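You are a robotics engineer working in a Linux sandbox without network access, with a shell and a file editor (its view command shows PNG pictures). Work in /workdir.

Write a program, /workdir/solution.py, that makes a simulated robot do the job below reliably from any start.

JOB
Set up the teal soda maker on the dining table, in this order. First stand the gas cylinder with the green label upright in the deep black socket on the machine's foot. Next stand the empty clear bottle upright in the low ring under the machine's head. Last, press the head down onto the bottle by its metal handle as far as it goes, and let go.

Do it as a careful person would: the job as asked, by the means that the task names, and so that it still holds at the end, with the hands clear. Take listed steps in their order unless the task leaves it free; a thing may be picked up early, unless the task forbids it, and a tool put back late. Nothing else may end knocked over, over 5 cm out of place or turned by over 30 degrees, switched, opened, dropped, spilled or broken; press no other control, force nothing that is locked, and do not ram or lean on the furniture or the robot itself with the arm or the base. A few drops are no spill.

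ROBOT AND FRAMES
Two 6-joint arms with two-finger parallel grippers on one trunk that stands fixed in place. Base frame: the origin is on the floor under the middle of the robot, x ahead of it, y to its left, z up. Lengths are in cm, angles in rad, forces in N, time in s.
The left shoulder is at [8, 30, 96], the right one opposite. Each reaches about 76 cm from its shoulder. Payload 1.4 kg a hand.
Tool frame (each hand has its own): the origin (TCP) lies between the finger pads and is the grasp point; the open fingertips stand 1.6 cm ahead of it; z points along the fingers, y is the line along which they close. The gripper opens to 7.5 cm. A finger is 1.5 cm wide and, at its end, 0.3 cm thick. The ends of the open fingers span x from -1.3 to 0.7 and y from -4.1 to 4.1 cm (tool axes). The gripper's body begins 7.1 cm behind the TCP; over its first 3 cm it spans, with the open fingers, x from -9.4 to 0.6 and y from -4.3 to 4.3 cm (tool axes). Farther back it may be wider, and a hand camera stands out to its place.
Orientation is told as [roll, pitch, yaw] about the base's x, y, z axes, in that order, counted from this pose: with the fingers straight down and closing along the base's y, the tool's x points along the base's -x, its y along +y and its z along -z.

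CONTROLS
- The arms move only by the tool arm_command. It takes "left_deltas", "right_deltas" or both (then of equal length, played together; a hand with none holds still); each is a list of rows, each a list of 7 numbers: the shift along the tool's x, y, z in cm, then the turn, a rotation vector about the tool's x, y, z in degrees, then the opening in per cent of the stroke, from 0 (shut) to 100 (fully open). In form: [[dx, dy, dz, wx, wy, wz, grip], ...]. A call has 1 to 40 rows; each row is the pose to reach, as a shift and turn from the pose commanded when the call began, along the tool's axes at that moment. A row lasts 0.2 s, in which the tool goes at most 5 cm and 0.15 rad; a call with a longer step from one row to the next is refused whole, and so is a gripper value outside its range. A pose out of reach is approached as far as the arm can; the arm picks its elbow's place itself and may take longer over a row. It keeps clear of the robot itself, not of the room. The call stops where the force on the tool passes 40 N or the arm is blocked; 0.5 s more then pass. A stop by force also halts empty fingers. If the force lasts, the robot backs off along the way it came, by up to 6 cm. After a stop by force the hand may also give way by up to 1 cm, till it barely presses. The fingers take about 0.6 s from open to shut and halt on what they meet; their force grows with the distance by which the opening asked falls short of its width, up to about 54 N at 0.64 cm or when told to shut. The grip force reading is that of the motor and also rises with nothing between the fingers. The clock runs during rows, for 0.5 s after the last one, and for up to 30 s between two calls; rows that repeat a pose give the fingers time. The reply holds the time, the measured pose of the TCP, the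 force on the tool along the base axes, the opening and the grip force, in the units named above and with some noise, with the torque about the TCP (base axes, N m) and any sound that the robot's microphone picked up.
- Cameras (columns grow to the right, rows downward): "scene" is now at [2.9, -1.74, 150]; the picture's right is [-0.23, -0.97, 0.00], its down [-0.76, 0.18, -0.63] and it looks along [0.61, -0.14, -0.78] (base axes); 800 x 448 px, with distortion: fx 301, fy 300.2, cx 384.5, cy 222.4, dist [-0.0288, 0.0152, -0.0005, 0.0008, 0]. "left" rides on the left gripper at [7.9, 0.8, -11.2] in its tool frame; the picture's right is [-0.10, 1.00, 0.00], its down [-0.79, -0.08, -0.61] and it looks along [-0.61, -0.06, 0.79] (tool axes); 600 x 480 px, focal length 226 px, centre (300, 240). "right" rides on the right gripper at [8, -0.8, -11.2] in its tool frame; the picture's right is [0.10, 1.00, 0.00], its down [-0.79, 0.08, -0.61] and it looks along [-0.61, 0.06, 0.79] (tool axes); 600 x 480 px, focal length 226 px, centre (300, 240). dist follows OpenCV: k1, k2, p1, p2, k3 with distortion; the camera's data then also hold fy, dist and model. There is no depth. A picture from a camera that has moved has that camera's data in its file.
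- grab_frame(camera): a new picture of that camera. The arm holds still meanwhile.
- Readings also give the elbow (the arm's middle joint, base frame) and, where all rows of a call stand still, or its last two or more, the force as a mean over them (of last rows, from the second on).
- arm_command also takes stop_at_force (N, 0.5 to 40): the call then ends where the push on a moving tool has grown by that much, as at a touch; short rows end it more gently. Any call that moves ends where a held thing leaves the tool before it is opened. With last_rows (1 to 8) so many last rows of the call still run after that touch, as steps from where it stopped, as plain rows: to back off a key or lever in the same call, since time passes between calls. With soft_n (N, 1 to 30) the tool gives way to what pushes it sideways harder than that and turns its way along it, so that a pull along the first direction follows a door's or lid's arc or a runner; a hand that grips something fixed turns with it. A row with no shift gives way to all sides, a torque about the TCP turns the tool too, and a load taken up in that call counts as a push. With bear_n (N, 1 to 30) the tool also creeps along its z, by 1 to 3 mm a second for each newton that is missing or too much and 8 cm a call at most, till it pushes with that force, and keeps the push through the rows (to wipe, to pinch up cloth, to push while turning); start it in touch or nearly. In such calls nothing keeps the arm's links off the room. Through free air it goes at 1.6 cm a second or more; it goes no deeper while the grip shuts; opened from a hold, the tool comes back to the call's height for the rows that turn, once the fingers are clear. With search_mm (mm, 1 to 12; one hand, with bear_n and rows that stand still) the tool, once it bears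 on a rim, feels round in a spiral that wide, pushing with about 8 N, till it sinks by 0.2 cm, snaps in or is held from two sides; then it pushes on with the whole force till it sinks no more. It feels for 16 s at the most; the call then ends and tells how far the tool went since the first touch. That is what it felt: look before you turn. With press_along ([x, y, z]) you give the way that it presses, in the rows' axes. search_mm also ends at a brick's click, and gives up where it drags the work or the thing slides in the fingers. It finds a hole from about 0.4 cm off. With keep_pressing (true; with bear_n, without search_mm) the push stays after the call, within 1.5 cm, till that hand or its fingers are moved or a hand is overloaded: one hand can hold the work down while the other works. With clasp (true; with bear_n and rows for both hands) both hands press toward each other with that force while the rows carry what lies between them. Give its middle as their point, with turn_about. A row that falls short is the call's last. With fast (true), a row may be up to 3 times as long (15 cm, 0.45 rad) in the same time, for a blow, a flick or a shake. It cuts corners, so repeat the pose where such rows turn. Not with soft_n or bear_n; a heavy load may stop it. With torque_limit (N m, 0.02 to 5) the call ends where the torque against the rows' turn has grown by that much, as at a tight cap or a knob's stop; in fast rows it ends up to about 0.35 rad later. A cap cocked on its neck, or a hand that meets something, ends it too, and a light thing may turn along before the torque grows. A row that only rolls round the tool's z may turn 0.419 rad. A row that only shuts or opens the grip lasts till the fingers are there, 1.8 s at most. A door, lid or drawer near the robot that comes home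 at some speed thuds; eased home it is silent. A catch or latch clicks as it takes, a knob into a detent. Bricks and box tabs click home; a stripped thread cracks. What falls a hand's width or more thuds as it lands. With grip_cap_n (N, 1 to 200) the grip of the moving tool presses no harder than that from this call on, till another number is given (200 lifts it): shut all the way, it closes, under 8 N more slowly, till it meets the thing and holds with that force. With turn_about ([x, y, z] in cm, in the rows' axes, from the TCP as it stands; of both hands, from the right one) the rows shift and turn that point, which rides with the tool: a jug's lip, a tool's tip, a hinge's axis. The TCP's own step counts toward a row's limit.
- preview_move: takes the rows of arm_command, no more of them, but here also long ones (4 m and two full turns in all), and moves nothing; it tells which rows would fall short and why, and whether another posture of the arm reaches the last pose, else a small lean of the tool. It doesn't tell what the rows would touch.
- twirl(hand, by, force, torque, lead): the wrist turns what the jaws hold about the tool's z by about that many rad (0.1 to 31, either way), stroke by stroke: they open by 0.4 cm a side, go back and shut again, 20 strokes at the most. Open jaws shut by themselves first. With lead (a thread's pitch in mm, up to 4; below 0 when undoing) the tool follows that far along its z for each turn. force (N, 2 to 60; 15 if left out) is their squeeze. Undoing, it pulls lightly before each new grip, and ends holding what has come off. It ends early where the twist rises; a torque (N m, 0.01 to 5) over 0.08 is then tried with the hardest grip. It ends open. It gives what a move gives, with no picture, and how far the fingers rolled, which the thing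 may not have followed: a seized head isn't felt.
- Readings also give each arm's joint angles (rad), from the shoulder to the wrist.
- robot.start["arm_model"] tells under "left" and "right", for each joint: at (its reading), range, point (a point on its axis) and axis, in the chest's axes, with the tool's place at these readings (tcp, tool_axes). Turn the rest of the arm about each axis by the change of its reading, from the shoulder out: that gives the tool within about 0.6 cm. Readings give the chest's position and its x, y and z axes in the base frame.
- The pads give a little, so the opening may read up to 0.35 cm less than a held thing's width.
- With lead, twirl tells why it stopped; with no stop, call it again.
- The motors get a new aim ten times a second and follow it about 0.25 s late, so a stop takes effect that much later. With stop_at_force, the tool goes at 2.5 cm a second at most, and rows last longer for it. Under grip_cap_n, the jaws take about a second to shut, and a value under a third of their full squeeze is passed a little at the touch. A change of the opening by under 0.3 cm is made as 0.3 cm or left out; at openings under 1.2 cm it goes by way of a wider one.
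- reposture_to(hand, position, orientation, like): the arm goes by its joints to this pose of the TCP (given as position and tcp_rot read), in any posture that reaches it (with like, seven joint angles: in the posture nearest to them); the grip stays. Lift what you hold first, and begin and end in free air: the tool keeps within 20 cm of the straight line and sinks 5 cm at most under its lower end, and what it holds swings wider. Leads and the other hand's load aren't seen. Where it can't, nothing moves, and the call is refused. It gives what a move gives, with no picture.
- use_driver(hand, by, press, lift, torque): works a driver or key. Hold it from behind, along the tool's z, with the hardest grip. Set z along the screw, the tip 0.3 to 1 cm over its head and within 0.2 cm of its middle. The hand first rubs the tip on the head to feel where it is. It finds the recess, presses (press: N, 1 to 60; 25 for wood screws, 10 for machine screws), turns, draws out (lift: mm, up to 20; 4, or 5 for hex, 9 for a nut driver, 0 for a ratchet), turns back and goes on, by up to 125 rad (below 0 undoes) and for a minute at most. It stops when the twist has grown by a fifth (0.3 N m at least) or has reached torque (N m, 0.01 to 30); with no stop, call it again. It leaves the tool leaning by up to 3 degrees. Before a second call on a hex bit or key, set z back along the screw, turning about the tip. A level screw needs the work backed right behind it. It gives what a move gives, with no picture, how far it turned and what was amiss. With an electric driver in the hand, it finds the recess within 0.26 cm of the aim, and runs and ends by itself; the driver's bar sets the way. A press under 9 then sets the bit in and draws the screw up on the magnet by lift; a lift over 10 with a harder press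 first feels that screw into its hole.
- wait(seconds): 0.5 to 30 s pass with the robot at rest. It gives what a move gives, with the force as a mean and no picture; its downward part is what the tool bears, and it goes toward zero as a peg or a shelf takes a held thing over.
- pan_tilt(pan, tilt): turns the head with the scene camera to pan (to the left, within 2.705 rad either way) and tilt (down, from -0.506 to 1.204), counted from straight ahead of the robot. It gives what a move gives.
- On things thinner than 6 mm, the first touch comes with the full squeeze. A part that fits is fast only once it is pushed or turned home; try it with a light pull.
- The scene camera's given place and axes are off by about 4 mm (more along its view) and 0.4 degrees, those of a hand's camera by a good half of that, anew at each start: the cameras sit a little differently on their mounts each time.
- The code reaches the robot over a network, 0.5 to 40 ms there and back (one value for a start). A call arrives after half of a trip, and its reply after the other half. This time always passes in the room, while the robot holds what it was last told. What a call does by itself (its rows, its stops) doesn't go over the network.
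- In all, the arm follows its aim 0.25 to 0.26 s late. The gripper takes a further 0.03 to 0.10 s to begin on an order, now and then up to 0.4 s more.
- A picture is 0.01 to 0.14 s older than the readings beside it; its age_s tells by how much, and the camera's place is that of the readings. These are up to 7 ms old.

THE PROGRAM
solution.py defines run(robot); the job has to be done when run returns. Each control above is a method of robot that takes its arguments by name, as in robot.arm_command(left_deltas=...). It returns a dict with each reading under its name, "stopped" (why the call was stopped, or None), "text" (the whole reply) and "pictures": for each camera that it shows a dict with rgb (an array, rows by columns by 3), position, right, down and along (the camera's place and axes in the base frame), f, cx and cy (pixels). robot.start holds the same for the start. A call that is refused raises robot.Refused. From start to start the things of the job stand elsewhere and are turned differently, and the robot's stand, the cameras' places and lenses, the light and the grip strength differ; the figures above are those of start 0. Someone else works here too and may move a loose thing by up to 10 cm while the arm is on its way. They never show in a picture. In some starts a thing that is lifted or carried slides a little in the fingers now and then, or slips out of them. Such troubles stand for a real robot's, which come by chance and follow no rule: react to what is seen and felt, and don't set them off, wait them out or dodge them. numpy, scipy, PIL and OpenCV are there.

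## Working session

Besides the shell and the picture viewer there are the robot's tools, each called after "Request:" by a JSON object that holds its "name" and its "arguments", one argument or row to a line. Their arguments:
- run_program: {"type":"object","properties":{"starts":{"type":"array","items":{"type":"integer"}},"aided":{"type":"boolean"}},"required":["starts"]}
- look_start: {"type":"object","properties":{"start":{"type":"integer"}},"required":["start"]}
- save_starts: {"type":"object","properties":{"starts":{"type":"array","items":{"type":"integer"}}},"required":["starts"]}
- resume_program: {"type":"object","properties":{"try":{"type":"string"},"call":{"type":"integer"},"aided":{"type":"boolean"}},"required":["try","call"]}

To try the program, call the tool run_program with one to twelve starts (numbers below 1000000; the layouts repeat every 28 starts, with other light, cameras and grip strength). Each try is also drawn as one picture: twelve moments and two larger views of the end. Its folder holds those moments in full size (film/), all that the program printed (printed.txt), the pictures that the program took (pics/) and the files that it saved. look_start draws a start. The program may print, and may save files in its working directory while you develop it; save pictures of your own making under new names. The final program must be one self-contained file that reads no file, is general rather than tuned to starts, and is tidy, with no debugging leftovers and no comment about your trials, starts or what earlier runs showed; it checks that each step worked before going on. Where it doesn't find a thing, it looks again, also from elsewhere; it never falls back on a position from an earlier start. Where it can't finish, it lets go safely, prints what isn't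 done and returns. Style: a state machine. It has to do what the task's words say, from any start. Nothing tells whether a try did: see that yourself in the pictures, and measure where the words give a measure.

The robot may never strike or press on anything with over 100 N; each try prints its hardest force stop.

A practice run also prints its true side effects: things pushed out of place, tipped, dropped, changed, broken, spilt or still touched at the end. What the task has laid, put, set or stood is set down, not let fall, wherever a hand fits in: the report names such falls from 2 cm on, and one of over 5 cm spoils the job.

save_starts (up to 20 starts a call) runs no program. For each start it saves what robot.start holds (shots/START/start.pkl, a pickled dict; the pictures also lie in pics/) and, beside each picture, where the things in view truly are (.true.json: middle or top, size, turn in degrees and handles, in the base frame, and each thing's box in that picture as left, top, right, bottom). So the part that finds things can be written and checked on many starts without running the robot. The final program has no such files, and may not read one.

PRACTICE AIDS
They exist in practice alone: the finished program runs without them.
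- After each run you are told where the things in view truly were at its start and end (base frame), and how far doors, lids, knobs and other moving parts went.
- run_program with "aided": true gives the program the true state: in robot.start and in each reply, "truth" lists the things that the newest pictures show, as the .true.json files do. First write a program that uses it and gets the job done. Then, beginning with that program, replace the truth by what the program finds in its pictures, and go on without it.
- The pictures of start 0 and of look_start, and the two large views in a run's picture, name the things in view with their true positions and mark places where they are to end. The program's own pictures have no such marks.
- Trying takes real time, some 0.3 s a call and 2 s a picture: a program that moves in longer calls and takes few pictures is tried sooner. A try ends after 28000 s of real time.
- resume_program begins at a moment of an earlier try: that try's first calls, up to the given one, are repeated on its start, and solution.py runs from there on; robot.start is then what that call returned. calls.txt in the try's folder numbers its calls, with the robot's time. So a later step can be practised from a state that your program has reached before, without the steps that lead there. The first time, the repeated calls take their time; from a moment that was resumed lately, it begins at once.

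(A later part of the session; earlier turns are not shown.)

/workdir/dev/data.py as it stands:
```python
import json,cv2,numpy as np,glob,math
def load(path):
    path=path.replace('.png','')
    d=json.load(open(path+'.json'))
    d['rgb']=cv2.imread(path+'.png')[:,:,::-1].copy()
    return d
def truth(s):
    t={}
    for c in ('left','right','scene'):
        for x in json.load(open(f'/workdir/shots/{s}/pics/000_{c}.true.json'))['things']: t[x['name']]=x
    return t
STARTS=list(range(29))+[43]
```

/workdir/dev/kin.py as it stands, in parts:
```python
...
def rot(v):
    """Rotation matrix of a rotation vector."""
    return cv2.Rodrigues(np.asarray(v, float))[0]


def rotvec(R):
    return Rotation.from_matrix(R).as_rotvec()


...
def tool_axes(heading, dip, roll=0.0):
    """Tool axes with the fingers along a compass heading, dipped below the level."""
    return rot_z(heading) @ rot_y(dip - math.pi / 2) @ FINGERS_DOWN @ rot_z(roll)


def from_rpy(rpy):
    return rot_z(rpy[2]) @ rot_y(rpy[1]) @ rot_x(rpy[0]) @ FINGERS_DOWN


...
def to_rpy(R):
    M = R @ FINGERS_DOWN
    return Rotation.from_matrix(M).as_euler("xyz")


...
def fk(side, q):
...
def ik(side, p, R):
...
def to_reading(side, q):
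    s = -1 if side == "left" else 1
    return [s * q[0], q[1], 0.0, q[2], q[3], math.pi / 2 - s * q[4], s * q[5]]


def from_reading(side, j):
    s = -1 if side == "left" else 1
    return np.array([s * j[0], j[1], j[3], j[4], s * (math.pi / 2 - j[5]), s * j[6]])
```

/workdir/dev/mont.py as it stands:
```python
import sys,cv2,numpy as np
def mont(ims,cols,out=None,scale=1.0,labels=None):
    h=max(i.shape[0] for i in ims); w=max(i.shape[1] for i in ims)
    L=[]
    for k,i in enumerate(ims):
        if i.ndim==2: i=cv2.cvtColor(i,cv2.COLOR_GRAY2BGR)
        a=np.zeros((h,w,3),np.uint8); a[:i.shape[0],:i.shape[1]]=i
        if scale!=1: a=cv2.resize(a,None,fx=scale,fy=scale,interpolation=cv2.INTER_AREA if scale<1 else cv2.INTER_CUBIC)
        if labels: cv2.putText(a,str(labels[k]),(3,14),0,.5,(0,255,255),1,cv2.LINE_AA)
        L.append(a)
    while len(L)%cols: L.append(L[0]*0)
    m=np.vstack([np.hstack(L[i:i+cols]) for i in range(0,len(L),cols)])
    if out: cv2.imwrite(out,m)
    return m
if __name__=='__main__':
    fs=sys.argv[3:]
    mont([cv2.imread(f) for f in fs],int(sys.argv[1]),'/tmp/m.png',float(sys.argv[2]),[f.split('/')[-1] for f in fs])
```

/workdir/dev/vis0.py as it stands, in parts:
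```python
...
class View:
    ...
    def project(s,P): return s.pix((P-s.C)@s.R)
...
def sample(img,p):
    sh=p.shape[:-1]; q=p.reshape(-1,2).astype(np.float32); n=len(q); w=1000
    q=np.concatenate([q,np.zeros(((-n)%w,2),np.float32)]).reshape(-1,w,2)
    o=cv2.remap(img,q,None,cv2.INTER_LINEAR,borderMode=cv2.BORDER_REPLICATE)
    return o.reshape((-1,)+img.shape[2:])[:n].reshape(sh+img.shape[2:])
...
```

View /tmp/m.png

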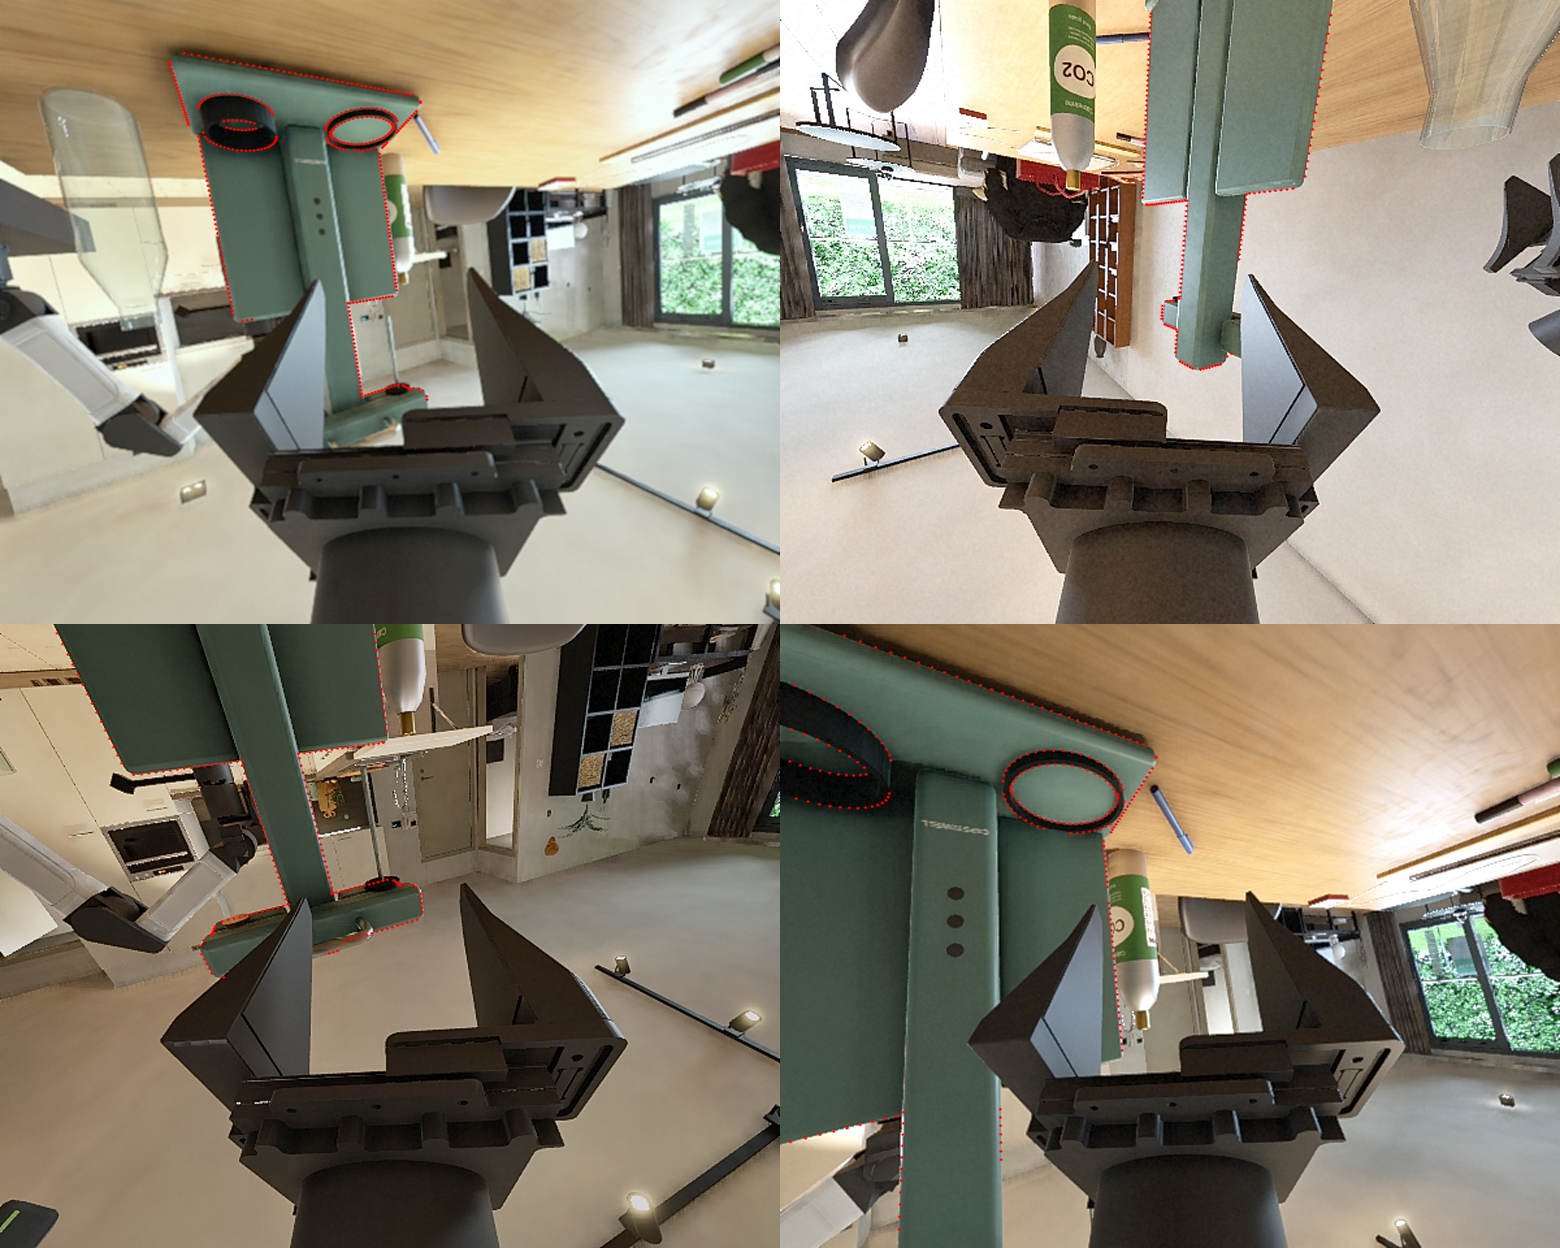

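```bash
cd /workdir/dev && cat > an1.py <<'EOF'
from ba import *
p,V=pickle.load(open('ba.pkl','rb'))
O=np.array([53,1,76.])
for st in (0,28,56,84):
  for sd in ('left','right'):
    W=[v for v in V if v.side==sd and v.st==st]
    D=[];M=[]
    for v in W:
        pr=np.array(v.x[sd+'_position']); Rr=from_rpy(v.x[sd+'_tcp_rot']); q=ik(sd,pr,Rr)
        M.append(np.r_[Rr.T@(v.C0+O-pr),rotvec(Rr.T@v.R0),q-from_reading(sd,v.x[sd+'_joint angles'])]); v.q=q; v.m=(Rr.T@(v.C0+O-pr),Rr.T@v.R0)
    if st==0: print('mount',np.round(np.mean(M,0),4).tolist(),np.std(M,0).max())
    def res(x):
        r=[]
        for v in W:
            a,R,_=fk(sd,v.q+x[:6]); C=a+R@(v.m[0]+x[6:9]); Rc=R@rot(x[9:12])@v.m[1]
            r.append(np.r_[(C+Rc[:,2]*25)-(v.C+O+v.R[:,2]*25),np.degrees(rotvec(Rc@v.R.T))*.5])
        return np.r_[np.ravel(r),x[6:9]/.2*.15,x[9:12]/.004*.15]
    s=least_squares(res,np.zeros(12),loss='soft_l1',f_scale=.2)
    r=res(s.x)[:-6].reshape(-1,6)*[1,1,1,2,2,2]
    print(st,sd,'dq',np.degrees(s.x[:6]),'mount',s.x[6:9],np.degrees(s.x[9:]),'res',r.std(0))
    if st==56:
        for v in W:
            R=v.R@(rot(s.x[9:12])@v.m[1]).T; a=v.C+O-R@(v.m[0]+s.x[6:9]); qt=ik(sd,a,R)
            print('     ',v.q,None if qt is None else np.degrees(qt-v.q))
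EOF
python3 an1.py
```

```text
mount [7.9133, 0.9392, -11.1912, -0.4957, -0.5451, 1.6002, 0.0002, -0.0001, 0.0002, 0.0003, -0.0003, 0.0004] 0.022051139666794114
0 left dq [-0.77 -0.08  0.03 -2.35  1.46  0.25] mount [ 0.4  -0.77 -0.83] [-0.32 -0.66  0.08] res [0.18 0.24 0.28 0.41 0.21 1.25]
mount [7.9592, -0.9328, -11.2406, -0.5346, -0.4821, 1.4178, -0.0002, 0.0003, 0.0001, -0.0002, -0.0001, -0.0001] 0.02992362982681263
0 right dq [ 0.25 -0.01  0.37 -0.86 -1.04  2.03] mount [-0.2  -0.   -0.15] [-0.07 -0.2   0.  ] res [0.05 0.14 0.1  0.24 0.16 0.24]
28 left dq [-0.83 -0.59  0.62 -2.85  1.36  0.02] mount [ 0.53 -0.92 -1.04] [ 0.04 -0.18  0.08] res [0.16 0.24 0.37 0.36 0.34 0.42]
28 right dq [ 0.17  0.08  0.01 -0.58 -0.95  1.82] mount [-0.02 -0.03 -0.35] [-0.31 -0.29  0.01] res [0.1  0.12 0.13 0.14 0.18 0.33]
56 left dq [-0.66 -0.44  0.21 -2.52  1.15  0.22] mount [ 0.05 -0.65 -0.49] [-0.3  -0.32  0.07] res [0.1  0.18 0.31 0.3  0.25 0.26]
      [ 0.23  0.26  1.67  0.76 -0.97  1.03] [-0.69 -0.97  0.94 -3.32  1.16 -0.46]
      [ 0.17  0.56  1.16  0.95 -1.16  1.06] [-0.67 -0.91  1.64 -4.28  0.91 -0.6 ]
      [ 0.11  0.44  1.24  0.53 -1.26  0.61] [-0.48 -1.58  2.69 -5.57  1.04 -1.54]
      [ 0.12  0.16  1.37  0.41 -1.07  0.33] [-0.97 -0.21 -1.74 -0.15  1.19  1.18]
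      [ 0.09  0.68  1.24  0.4  -1.02  0.62] [-0.48 -0.82  1.82 -4.    0.99 -0.62]
      [-0.19  0.96  0.71  0.91 -0.47  0.64] [-0.85 -0.06  0.16 -2.71  1.54  0.02]
      [-0.2   0.46  1.74 -0.07 -0.59  0.67] [-0.8  -0.58 -0.16 -1.68  1.71  0.07]
      [-0.11  0.62  1.34  0.9  -0.74  0.74] [-1.12 -0.57  1.51 -4.18  1.51 -0.52]
      [-0.3   0.28  1.8   0.59 -0.41  0.65] [-0.66 -0.09  0.29 -2.84  1.12  0.1 ]
      [-0.43 -0.36  2.36  0.09 -0.09  0.05] [-0.05 -0.96  0.07 -1.76  0.6   0.76]
      [-0.54 -0.52  2.3   0.15  0.17  0.36] [-0.57 -0.93 -0.68 -1.23  0.94  0.41]
      [-0.32 -0.6   2.32  0.45 -0.48 -0.04] [-1.05 -1.06  1.07 -3.26  1.48  0.3 ]
      [ 0.24 -0.73  2.59  0.46 -0.59  0.5 ] [ 0.54 -0.23 -0.48 -1.65  0.1   1.38]
56 right dq [ 0.27 -0.15  0.01 -0.19 -1.11  2.  ] mount [ 0.33 -0.   -0.59] [-0.37 -0.13 -0.  ] res [0.03 0.11 0.07 0.21 0.11 0.34]
      [-0.29  0.06  1.91  0.56  0.91 -0.86] [ 0.49 -0.32  0.03 -0.26 -1.19  2.37]
      [-0.21  0.8   0.88  1.    1.07 -1.05] [ 0.23 -0.55  0.71 -0.61 -1.27  2.25]
      [-0.16  0.39  1.29  0.53  1.12 -0.61] [ 0.14  0.1   0.09 -0.6  -0.7   2.19]
      [-0.02  0.07  2.04  0.05  0.72  0.02] [ 0.42 -0.22  0.33 -0.7  -1.26  2.49]
      [-0.05  0.18  1.88  0.79  0.74 -1.51] [ 0.06  0.52 -1.13  1.14 -1.17  0.61]
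      [ 0.12 -0.55  2.12  0.48  0.44 -0.23] [-0.75 -0.07 -0.22  0.16  0.25  1.29]
      [-0.11 -0.31  2.28  0.71  0.77 -0.97] [ 0.47 -0.45  0.47 -0.75 -1.25  2.25]
84 left dq [-0.64 -0.61  0.51 -2.62  1.2   0.3 ] mount [ 0.45 -0.93 -0.8 ] [-0.11 -0.3   0.08] res [0.11 0.2  0.33 0.29 0.16 0.26]
84 right dq [ 0.21 -0.14  0.34 -0.58 -1.16  2.16] mount [ 0.22  0.24 -0.41] [ 0.06 -0.17 -0.05] res [0.06 0.09 0.1  0.15 0.17 0.28]
```

```bash
cd /workdir/dev && cat > an2.py <<'EOF'
from ba import *
p,V=pickle.load(open('ba.pkl','rb'))
N={v.name:v for v in V}
def unwrap(v,c,z0=-2,z1=27,S=30,W=5.5):
    # each pixel: the point where the sight line touches a circle of radius |r| at that height
    r,z=np.meshgrid(np.arange(-W,W,1/S),np.arange(z1,z0,-1/S))
    d=v.C[:2]-c; D=np.linalg.norm(d); d/=D; e=np.array([-d[1],d[0]]); k=np.abs(r)/D
    P=np.concatenate([c+(np.abs(r)*k)[...,None]*d+(r*np.sqrt(1-k*k))[...,None]*e,z[...,None]],-1)
    im=sample(v.rgb,v.project(P))[:,:,::-1].astype(np.uint8).copy()
    for h in range(int(z0),int(z1)):
        y=int((z1-h)*S); cv2.line(im,(0,y),(8,y),(0,0,255)); cv2.putText(im,str(h),(8,y+4),0,.35,(0,0,255))
        for x in range(-4,5): cv2.circle(im,(int((x+W)*S),y),1,(255,0,0),-1)
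    return im
cyl=np.array([18.9,-14]);bot=np.array([-22.6,-5.6])
mont([unwrap(N[n],cyl) for n in('56_14','28_16')]+[unwrap(N[n],bot) for n in('56_11','56_19','28_19')]+[unwrap(N['56_2'],np.array([7.5,0]),19,48)],6,'/tmp/m.png')
EOF
python3 an2.py
```

```text
(no output)
```

View /tmp/m.png

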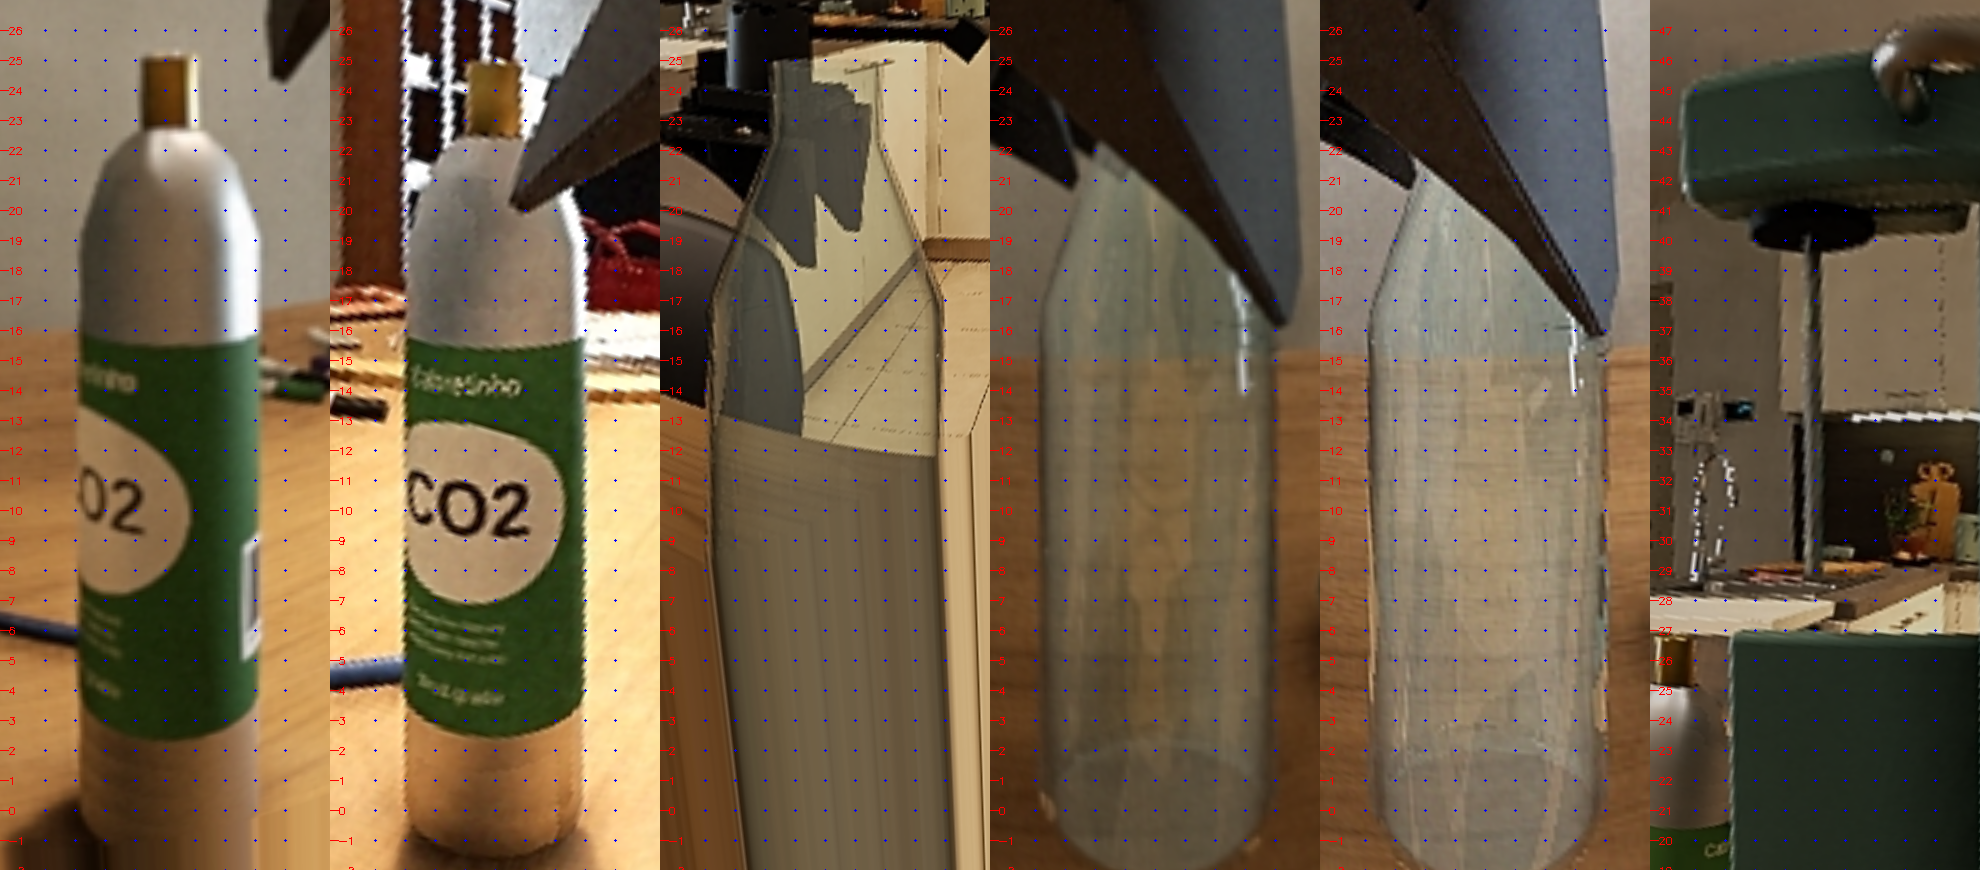

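```bash
cd /workdir/dev
cat > ex3.py <<'EOF'

import pickle
DQ={'right':np.radians([0.2,-0.1,0.3,-0.6,-1.05,2.0]),'left':np.radians([-0.7,-0.5,0.4,-2.6,1.25,0.2])}
TO={'right':np.array([0,0,-.3]),'left':np.array([.4,-.8,-.8])}
def run(robot):
    np.set_printoptions(precision=2,suppress=True,linewidth=200)
    r=math.radians; S={'x':robot.start}; cmd={}; grip={'left':100,'right':100}; log=[]
    def meas(s): return np.array(S['x'][s+'_position']),from_rpy(S['x'][s+'_tcp_rot'])
    def want(s,p,hd,dp):
        R=tool_axes(r(hd),r(dp)); q=ik(s,np.array(p)-R@TO[s],R); return fk(s,q-DQ[s])[:2]
    def show(s,tag):
        x=S['x']; p,R=meas(s); qc=ik(s,*cmd[s]); log.append((s,tag,cmd[s],x))
        print(tag,x['stopped'] or '',p,'err',p-cmd[s][0],'dq',None if qc is None else np.degrees(ik(s,p,R)-qc),'F',x[s+'_contact_force'],x[s+'_grip_width'],x[s+'_finger_force'])
    def go(s,p,hd,dp):
        p,R=want(s,p,hd,dp); cmd[s]=(p,R)
        S['x']=robot.reposture_to(hand=s,position=p.tolist(),orientation=to_rpy(R).tolist(),like=[float(v) for v in to_reading(s,ik(s,p,R))]); show(s,'go')
    def rel(s,d,w=(0,0,0),n=None,tag='rel',**k):
        p,R=cmd[s]; d=np.array(d,float); w=np.array(w,float); n=n or max(2,int(np.linalg.norm(d)/1.5)+1)
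        rows=[[*(R.T@d*i/n).tolist(),*np.degrees(R.T@w*i/n).tolist(),grip[s]] for i in range(1,n+1)]
        S['x']=robot.arm_command(**{s+'_deltas':rows},**k); cmd[s]=(p+d,rot(w)@R); show(s,tag)
    def to(s,p,hd,dp,it=1):
        p,R=want(s,p,hd,dp); print('to',p)
        for i in range(it):
            a,B=meas(s); rel(s,p-a,rotvec(R@B.T),tag=' it')
    def tr(cam,name):
        y=robot.grab_frame(camera=cam); print('   truth',[(t.get('centre'),t.get('tilt'),t.get('foot_top_z'),t.get('now')) for t in y['truth'] if t['name']==name])
    s='right'
    go(s,(55,-22,95),14,15); to(s,(63.2,-15.2,91),14,15); to(s,(71.9,-13,91),14,15,3); tr(s,'gas cylinder')
    grip[s]=0; rel(s,(0,0,0),n=4,tag='shut'); tr(s,'gas cylinder')
    for i in range(6): rel(s,(0,0,1),tag='up')
    tr(s,'gas cylinder'); to(s,(68,-14,93),14,15,5); tr(s,'gas cylinder'); tr('scene','gas cylinder')
    for i in range(7): rel(s,(0,0,-.8),tag='down')
    tr(s,'gas cylinder'); grip[s]=100; rel(s,(0,0,0),n=4,tag='open'); rel(s,(-10,-2.5,0)); tr(s,'gas cylinder')
    s='left'
    go(s,(30,20,100),-55,20); to(s,(25.8,2,99.6),-55,10); tr(s,'soda bottle'); to(s,(30.4,-4.6,99.6),-55,10,3); tr(s,'soda bottle')
    grip[s]=0; rel(s,(0,0,0),n=4,tag='shut'); tr(s,'soda bottle')
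    rel(s,(0,0,2.5),tag='up'); tr(s,'soda bottle'); to(s,(32,10,101.5),-38,10); to(s,(55,14,103),-50,10,2); tr(s,'soda bottle'); tr('scene','soda bottle')
    to(s,(58,8,103.1),-62,10,2); to(s,(60.5,1,103.1),-62,10,3); tr(s,'soda bottle'); tr('scene','soda bottle')
    for i in range(3): rel(s,(0,0,-.7),tag='down')
    tr(s,'soda bottle'); grip[s]=80; rel(s,(0,0,0),n=4,tag='open'); rel(s,(-6,12,0)); tr(s,'soda bottle')
    grip[s]=0; to(s,(47,16,121.5),-45,0); to(s,(52.5,8,121.5),-45,0,2); tr(s,'soda maker head')
    for i in range(11): rel(s,(0,0,-2),tag='press')
    tr(s,'soda maker head'); tr('scene','soda maker head'); rel(s,(0,0,10)); rel(s,(-6,8,0)); tr(s,'soda maker head'); print(S['x']['text'][-300:])
    pickle.dump(log,open('log.pkl','wb'))
EOF
cat kin.py ex3.py > ../solution.py
```

```text
(no output)
```

Request:
{"name": "run_program", "arguments": {
  "starts": [0],
  "aided": true
}}

```text
start 0: the program ran to its end; ended at 82 s after 83 calls; force stops 0; side effects: none; picture: runs/006_start0/film.png
truly, at the start (base frame, cm): gas cylinder middle [71.9, -13.0, 88.5], turned -90.0 degrees; gas cylinder bay top [44.8, 1.0, 78.2], turned 180.0 degrees; soda bottle middle [30.4, -4.6, 88.5], turned 96.0 degrees; soda bottle seat top [60.5, 1.0, 78.2], turned 180.0 degrees; soda maker head middle [52.7, 1.8, 118.7], slid to 0.09 (shut 0.0, open 13.1); soda maker middle [53.0, 1.0, 99.7], turned 180.0 degrees; dining chair middle [62.0, -15.0, 42.4], turned 180.0 degrees
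truly, at the end (base frame, cm): gas cylinder middle [71.3, -12.9, 88.5], turned -87.0 degrees; gas cylinder bay top [44.8, 1.0, 78.2], turned 180.0 degrees; soda bottle middle [60.7, 1.2, 90.7], turned 90.0 degrees; soda maker head middle [52.7, 1.8, 106.1], slid to 12.69 (shut 0.0, open 13.1); soda maker middle [53.0, 1.0, 99.7], turned 180.0 degrees; fizz key middle [60.5, 1.4, 108.4], slid to -0.0 (shut 0.0, open 0.3)
truly, parts that move: soda maker head slides from 0 (shut) to 131 (open) mm: 0.9 at the start, 0.9 to 126.9 on the way, 126.9 at the end; fizz key slides from 0 (shut) to 3 (open) mm: -0 at the start, -0 to -0 on the way, -0 at the end
ne)]
to [ 48.04  16.25 120.96]
 it  [ 47.85  16.24 120.64] err [ 0.12 -0.28 -0.64] dq [-0.24  0.48  0.72 -0.76 -0.52  0.33] F [-0.5, -1.1, -3.0] 0.0 37.8
to [ 53.63   8.31 120.81]
 it  [ 53.38   8.79 121.42] err [-0.14  0.2  -0.03] dq [ 0.41 -0.32  0.51 -0.29 -0.94  0.43] F [-5.5, 1.8, -3.5] 0.0 38.3
 it  [ 53.56   8.31 120.95] err [-0.21  0.19  0.11] dq [ 0.13 -0.6   0.44  0.13 -0.04  0.36] F [-3.1, 2.0, -0.8] 0.0 37.4
   truth [([52.7, 1.8, 118.7], None, None, 0.1)]
press  [ 53.74   8.22 119.15] err [-0.03  0.1   0.31] dq [ 0.05 -0.12 -0.66  0.85  0.1   0.35] F [3.6, -1.4, 3.3] 0.0 38.2
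press  [ 53.92   8.13 118.78] err [0.15 0.01 1.94] dq [ 0.05 -0.29 -1.3  -1.64 -0.07  0.34] F [4.0, -0.2, 4.5] 0.0 37.9
press  [ 53.94   8.11 118.73] err [ 0.17 -0.01  3.89] dq [-0.01 -0.91 -2.01 -3.79  0.1   0.32] F [2.8, -0.8, 5.9] 0.0 38.0
press  [ 54.     8.14 118.66] err [0.23 0.02 5.82] dq [ 0.03 -1.45 -2.63 -6.24  0.12  0.33] F [3.3, -1.4, 6.4] 0.0 38.2
press  [ 53.96   8.21 118.21] err [0.19 0.09 7.37] dq [-0.06 -2.27 -2.81 -8.    0.68  0.32] F [3.8, -2.1, 8.3] 0.0 38.0
press  [ 53.99   8.27 116.58] err [0.22 0.15 7.74] dq [-0.   -2.75 -2.75 -8.03  0.74  0.33] F [2.1, -0.2, 7.4] 0.0 37.7
press  [ 53.96   8.22 114.73] err [0.19 0.1  7.89] dq [-0.04 -3.19 -2.39 -8.25  0.67  0.3 ] F [-0.3, 0.1, 6.4] 0.0 38.3
press  [ 53.98   8.19 112.84] err [0.21 0.07 8.  ] dq [-0.08 -3.6  -2.13 -8.21  0.71  0.31] F [-4.9, 2.6, 7.0] 0.0 37.6
press  [ 53.97   8.15 110.8 ] err [0.2  0.03 7.96] dq [ 0.11 -3.8  -1.87 -8.31 -0.1   0.24] F [-5.4, 2.6, 8.7] 0.0 38.2
press  [ 54.     7.98 108.57] err [ 0.23 -0.14  7.73] dq [ 0.05 -3.78 -1.64 -8.32 -0.5   0.14] F [-6.3, 3.3, 8.3] 0.0 37.4
press  [ 54.04   7.94 106.28] err [ 0.27 -0.18  7.44] dq [ 0.17 -3.7  -1.31 -8.49 -1.01  0.04] F [-6.2, 3.2, 7.1] 0.0 37.8
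   truth [([52.7, 1.6, 106.4], None, None, 12.5)]
   truth [([52.7, 1.6, 106.4], None, None, 12.5)]
rel  [ 53.74   8.2  107.94] err [-0.03  0.08 -0.9 ] dq [ 0.14  0.49  0.77 -0.37 -0.23  0.06] F [-2.5, 0.4, -3.4] 0.0 37.9
rel  [ 48.02  15.96 108.99] err [ 0.25 -0.16  0.15] dq [-0.31  0.44 -0.51 -0.24  0.44 -0.1 ] F [3.4, -1.7, 0.0] 0.0 38.1
   truth [([52.7, 1.8, 106.1], None, None, 12.69)]
1
right_joint angles: [0.253, 0.513, 0.0, 2.086, -1.08, 1.557, -0.033]
right_elbow: [20.5, -26.31, 119.02]
left joints allow a turn about the tool's z of: [1.92, -1.92]
chest position: [-0.0, 0.01, 96.01]
chest axes: [[1.0, 0.0, 0.0], [0.0, 1.0, 0.0], [0.0, 0.0, 1.0]]
head pan, tilt: [-0.229, 0.887]
```

```bash
cd /workdir && head -n 88 runs/006_start0/printed.txt | cut -c1-150 | sed 's/  */ /g' | awk 'NR>=5'; ls runs/006_start0/pics/*.png | xargs -n1 basename | tr '\n' ' '
```

```text
 it [ 72.34 -12.98 91. ] err [-0. -0.16 0.65] dq [-0.13 -0.79 0.5 -0.34 0.06 -0.28] F [-8.7, -1.8, 2.0] 7.5 0.0
 it [ 72.29 -12.91 90.93] err [ 0.09 -0.06 0.76] dq [-0.03 -0.64 0.13 -0.32 -0.08 -0.24] F [-0.7, 0.0, 0.6] 7.5 0.0
 it [ 72.22 -12.94 90.69] err [0.12 0.02 0.64] dq [ 0.08 -0.41 -0.19 -0.04 -0.3 -0.23] F [-6.0, -1.7, 0.7] 7.5 0.1
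 truth [([71.9, -13.0, 88.5], 0, [76.0, 101.0], None)]
shut [ 72.24 -13.06 90.76] err [ 0.14 -0.1 0.71] dq [-0.01 -0.51 -0.04 -0.23 -0.45 0.12] F [0.4, -0.6, 1.2] 5.93 54.0
 truth [([71.9, -13.0, 88.5], 0, [76.0, 101.0], None)]
up [ 72.27 -13.05 90.8 ] err [ 0.17 -0.09 -0.25] dq [-0.04 0.52 0.35 -1.66 -0.31 0.08] F [-0.9, -0.2, -1.1] 5.93 54.1
up [ 72.25 -13.06 90.87] err [ 0.15 -0.1 -1.18] dq [-0. 1.37 0.58 -2.28 -0.47 0.09] F [1.6, -0.1, -3.6] 5.93 54.3
up [ 72.02 -13.09 90.95] err [-0.08 -0.13 -2.1 ] dq [ 0.01 1.78 0.62 -1.17 -0.39 0.02] F [1.7, 0.8, -6.9] 5.93 54.0
up [ 71.78 -13.17 90.96] err [-0.32 -0.21 -3.09] dq [ 0.01 2.2 0.87 -0.35 -0.48 0.01] F [1.9, 0.4, -5.2] 5.92 54.5
up [ 71.45 -13.27 91.02] err [-0.65 -0.31 -4.03] dq [-0.03 2.35 1.52 0.35 -0.31 -0.11] F [3.4, 0.2, -6.1] 5.92 53.8
up [ 71.2 -13.33 91.05] err [-0.9 -0.37 -5. ] dq [-0.03 2.76 1.65 1.41 -0.28 -0.15] F [0.5, 0.1, -6.3] 5.92 54.2
 truth [([70.8, -13.3, 88.5], 0, [76.0, 101.0], None)]
to [ 68.3 -14. 92.82]
 it [ 67.87 -14.07 91.15] err [-1.34 -0.44 -6.67] dq [ 0.05 3.53 0.73 5.78 -0.48 -0.1 ] F [9.7, 1.5, -6.7] 5.92 54.6
 it [ 67.81 -14.14 91.18] err [-1.83 -0.58 -8.3 ] dq [ 0.06 3.52 1.44 8.4 -0.59 -0.06] F [5.5, 1.4, -5.5] 5.92 53.6
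 it [ 67.84 -14.13 91.22] err [-2.29 -0.71 -9.9 ] dq [ 0.05 3.42 2.33 10.74 -0.59 -0.08] F [-2.9, -0.1, -6.6] 5.92 53.8
 it [ 67.97 -14.02 91.36] err [ -2.62 -0.73 -11.36] dq [ 0.01 3.34 3.29 12.5 -0.24 -0.03] F [-8.8, -2.6, -7.0] 5.92 53.5
 it [ 68.56 -13.86 92.46] err [ -2.37 -0.59 -11.71] dq [ 0. 3.34 3.49 12.67 0.02 0.07] F [-7.0, -2.1, -5.4] 5.92 53.8
 truth [([68.3, -13.7, 89.8], 6, [77.0, 102.6], None)]
 truth [([68.3, -13.7, 89.8], 6, [77.0, 102.6], None)]
down [ 68.78 -13.79 92.55] err [ -2.15 -0.52 -10.82] dq [ 0.01 3.06 2.72 12.74 0.03 0.08] F [1.2, 0.0, -6.6] 5.92 54.0
down [ 68.91 -13.81 91.88] err [ -2.02 -0.54 -10.69] dq [-0.05 3.32 2.11 12.91 0.09 0.06] F [-0.1, -0.4, -6.9] 5.92 53.9
down [ 68.87 -13.76 91.36] err [ -2.06 -0.49 -10.41] dq [ 0.02 3.13 2.18 12.63 0.04 0.08] F [-0.6, -0.8, -6.1] 5.92 53.9
down [ 68.97 -13.76 91.34] err [-1.96 -0.49 -9.63] dq [ 0. 2.67 2.14 12.03 0.01 0.08] F [0.8, 0.2, -5.9] 5.92 54.1
down [ 69.15 -13.72 91.28] err [-1.78 -0.45 -8.89] dq [-0.03 2.42 1.77 11.62 0.12 0.06] F [-2.2, -1.6, -2.0] 5.92 54.1
down [ 69.3 -13.67 91.27] err [-1.63 -0.4 -8.1 ] dq [-0.03 2.12 1.77 10.45 0.14 0.08] F [1.3, 0.8, -2.5] 5.92 53.5
down [ 69.44 -13.61 91.25] err [-1.49 -0.34 -7.32] dq [ 0.04 1.74 1.49 10.12 -0.02 0.07] F [-2.1, -1.7, -1.8] 5.92 53.8
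 truth [([69.3, -13.4, 88.8], 9, [75.8, 101.7], None)]
open [ 70.69 -13.29 95.93] err [-0.24 -0.02 -2.64] dq [ 0.06 1.59 0.83 0.43 -0.11 0.01] F [0.3, -0.4, -2.6] 7.5 0.0
rel [ 61.15 -15.68 97.92] err [ 0.22 0.09 -0.65] dq [ 0.04 0.95 -0.62 0.47 -0.06 0.06] F [5.4, 0.0, -1.0] 7.5 0.0
 truth [([71.3, -12.9, 88.5], 0, [76.0, 101.0], None)]
go [30.77 19.68 99.99] err [ 0.18 -0.04 0.23] dq [-0.23 0.17 -0.42 -0.26 0.28 -0.42] F [2.9, 1.0, 2.9] 7.5 0.0
to [26.83 1.99 98.86]
 it [26.54 2.15 98.26] err [-0.11 0.13 -0.37] dq [-0.08 -0. 0.33 0.27 0.07 0.24] F [2.0, 1.5, 2.0] 7.5 0.1
 truth [([30.4, -4.6, 88.5], 0, [76.0, 101.0], None)]
to [31.53 -4.57 98.78]
 it [31.51 -4.54 98.94] err [-0.13 0.16 -0.2 ] dq [-0.01 -0.25 0.36 0.27 -0.04 0.22] F [-1.9, 0.5, 2.6] 7.5 0.0
 it [31.51 -4.62 98.98] err [-0.14 0.11 0. ] dq [-0.07 -0.4 0.36 0.03 -0.03 0.18] F [-0.4, 1.1, 0.9] 7.5 0.0
 it [31.55 -4.6 98.8 ] err [-0.12 0.08 0.03] dq [-0.02 -0.35 0.25 0.09 -0.14 0.09] F [-2.8, 3.1, -0.1] 7.5 0.0
 truth [([30.4, -4.6, 88.5], 0, [76.0, 101.0], None)]
shut [31.55 -4.62 98.71] err [-0.12 0.06 -0.06] dq [ 0.01 -0.19 0.29 -0.05 -0.28 0.14] F [-2.7, 1.3, 0.0] 3.65 53.9
 truth [([30.3, -4.6, 88.5], 0, [76.0, 101.1], None)]
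up [31.35 -4.47 99.77] err [-0.32 0.21 -1.5 ] dq [-0.13 0.85 0.87 0.57 -0.13 0.12] F [1.3, -3.5, -4.2] 3.65 53.6
 truth [([30.0, -4.1, 89.5], 2, [76.8, 102.2], None)]
to [ 32.97 10.28 100.78]
 it [ 33.18 10.04 101.95] err [-0.11 -0.03 -0.34] dq [-0.03 0.22 -0.19 0.95 -0.22 -0.08] F [5.2, -2.0, 1.8] 3.65 54.1
to [ 55.85 14.23 102.36]
 it [ 55.6 14.22 102.15] err [-0.36 -0.04 -0.55] dq [-0.23 -0.35 0.82 0.72 0.6 0.04] F [-5.0, -1.1, -2.4] 3.65 53.6
 it [ 55.85 14.18 102.37] err [-0.37 -0.09 -0.53] dq [-0.25 -0.3 0.74 0.74 0.47 -0.02] F [-4.2, 0.3, -1.6] 3.65 53.9
 truth [([54.9, 14.1, 92.1], 0, [79.6, 104.6], None)]
 truth [([54.9, 14.1, 92.1], 0, [79.6, 104.6], None)]
to [ 58.81 8.11 102.5 ]
 it [ 58.97 8.49 102.59] err [-0.21 0.29 -0.44] dq [ 0.11 -0.54 1.22 0.1 0.76 -0.24] F [-5.6, 0.9, -3.2] 3.65 53.8
 it [ 58.86 8.16 102.53] err [-0.16 0.34 -0.41] dq [ 0.22 -0.45 1.22 -0.23 0.61 -0.57] F [-6.1, 1.2, -1.6] 3.65 54.1
to [ 61.39 1.18 102.38]
 it [ 61.3 1.08 102.37] err [-0.25 0.23 -0.42] dq [ 0.19 -0.3 0.84 0.38 -0.23 -0.05] F [-7.7, 3.2, -3.8] 3.65 54.2
 it [ 61.48 1.19 102.32] err [-0.16 0.24 -0.48] dq [ 0.22 0.05 0.05 1.3 -0.35 0.54] F [-0.8, 0.1, -1.3] 3.65 53.5
 it [ 61.52 1.14 102.37] err [-0.03 0.2 -0.48] dq [ 0.16 0.28 -0.37 1.49 0.05 0.09] F [4.0, -0.5, 0.9] 3.65 54.3
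 truth [([60.6, 1.3, 92.0], 0, [79.4, 104.5], None)]
 truth [([60.6, 1.3, 92.0], 0, [79.4, 104.5], None)]
down [ 61.42 1.17 101.83] err [-0.13 0.23 -0.32] dq [ 0.16 -0.03 -0.23 1.69 -0. 0.16] F [2.6, 0.6, 1.9] 3.65 53.9
down [ 61.38 1.17 101.44] err [-0.17 0.23 -0.01] dq [ 0.13 -0.42 -0.04 1.51 0.12 0.09] F [0.9, -0.1, 0.5] 3.65 54.1
down [ 61.43 1.16 101.08] err [-0.12 0.22 0.33] dq [ 0.13 -0.59 -0.29 1.58 0.16 0.1 ] F [-0.1, 0.5, 1.8] 3.65 53.7
 truth [([60.6, 1.2, 90.7], 1, [78.2, 103.3], None)]
open [ 61.5 1.11 101.28] err [-0.05 0.17 0.53] dq [ 0.09 -0.66 -0.18 0.9 0.22 0.08] F [1.5, -0.8, 1.7] 6.04 0.0
rel [ 55.85 12.67 100.44] err [ 0.3 -0.27 -0.31] dq [-0.39 0.85 -0.81 0.31 0.6 -0.12] F [5.6, -1.6, -0.5] 6.04 0.1
 truth [([60.7, 1.2, 90.7], 0, [78.2, 103.2], None)]
to [ 48.04 16.25 120.96]
 it [ 47.85 16.24 120.64] err [ 0.12 -0.28 -0.64] dq [-0.24 0.48 0.72 -0.76 -0.52 0.33] F [-0.5, -1.1, -3.0] 0.0 37.8
to [ 53.63 8.31 120.81]
 it [ 53.38 8.79 121.42] err [-0.14 0.2 -0.03] dq [ 0.41 -0.32 0.51 -0.29 -0.94 0.43] F [-5.5, 1.8, -3.5] 0.0 38.3
 it [ 53.56 8.31 120.95] err [-0.21 0.19 0.11] dq [ 0.13 -0.6 0.44 0.13 -0.04 0.36] F [-3.1, 2.0, -0.8] 0.0 37.4
 truth [([52.7, 1.8, 118.7], None, None, 0.1)]
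press [ 53.74 8.22 119.15] err [-0.03 0.1 0.31] dq [ 0.05 -0.12 -0.66 0.85 0.1 0.35] F [3.6, -1.4, 3.3] 0.0 38.2
press [ 53.92 8.13 118.78] err [0.15 0.01 1.94] dq [ 0.05 -0.29 -1.3 -1.64 -0.07 0.34] F [4.0, -0.2, 4.5] 0.0 37.9
press [ 53.94 8.11 118.73] err [ 0.17 -0.01 3.89] dq [-0.01 -0.91 -2.01 -3.79 0.1 0.32] F [2.8, -0.8, 5.9] 0.0 38.0
press [ 54. 8.14 118.66] err [0.23 0.02 5.82] dq [ 0.03 -1.45 -2.63 -6.24 0.12 0.33] F [3.3, -1.4, 6.4] 0.0 38.2
press [ 53.96 8.21 118.21] err [0.19 0.09 7.37] dq [-0.06 -2.27 -2.81 -8. 0.68 0.32] F [3.8, -2.1, 8.3] 0.0 38.0
press [ 53.99 8.27 116.58] err [0.22 0.15 7.74] dq [-0. -2.75 -2.75 -8.03 0.74 0.33] F [2.1, -0.2, 7.4] 0.0 37.7
press [ 53.96 8.22 114.73] err [0.19 0.1 7.89] dq [-0.04 -3.19 -2.39 -8.25 0.67 0.3 ] F [-0.3, 0.1, 6.4] 0.0 38.3
press [ 53.98 8.19 112.84] err [0.21 0.07 8. ] dq [-0.08 -3.6 -2.13 -8.21 0.71 0.31] F [-4.9, 2.6, 7.0] 0.0 37.6
press [ 53.97 8.15 110.8 ] err [0.2 0.03 7.96] dq [ 0.11 -3.8 -1.87 -8.31 -0.1 0.24] F [-5.4, 2.6, 8.7] 0.0 38.2
press [ 54. 7.98 108.57] err [ 0.23 -0.14 7.73] dq [ 0.05 -3.78 -1.64 -8.32 -0.5 0.14] F [-6.3, 3.3, 8.3] 0.0 37.4
000_left.png 000_right.png 000_scene.png 007_right.png 009_right.png 017_right.png 024_right.png 025_scene.png 034_right.png 037_right.png 041_left.png 046_left.png 048_left.png 050_left.png 055_left.png 056_scene.png 063_left.png 064_scene.png 068_left.png 072_left.png 077_left.png 091_left.png 092_scene.png 095_left.png 
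```

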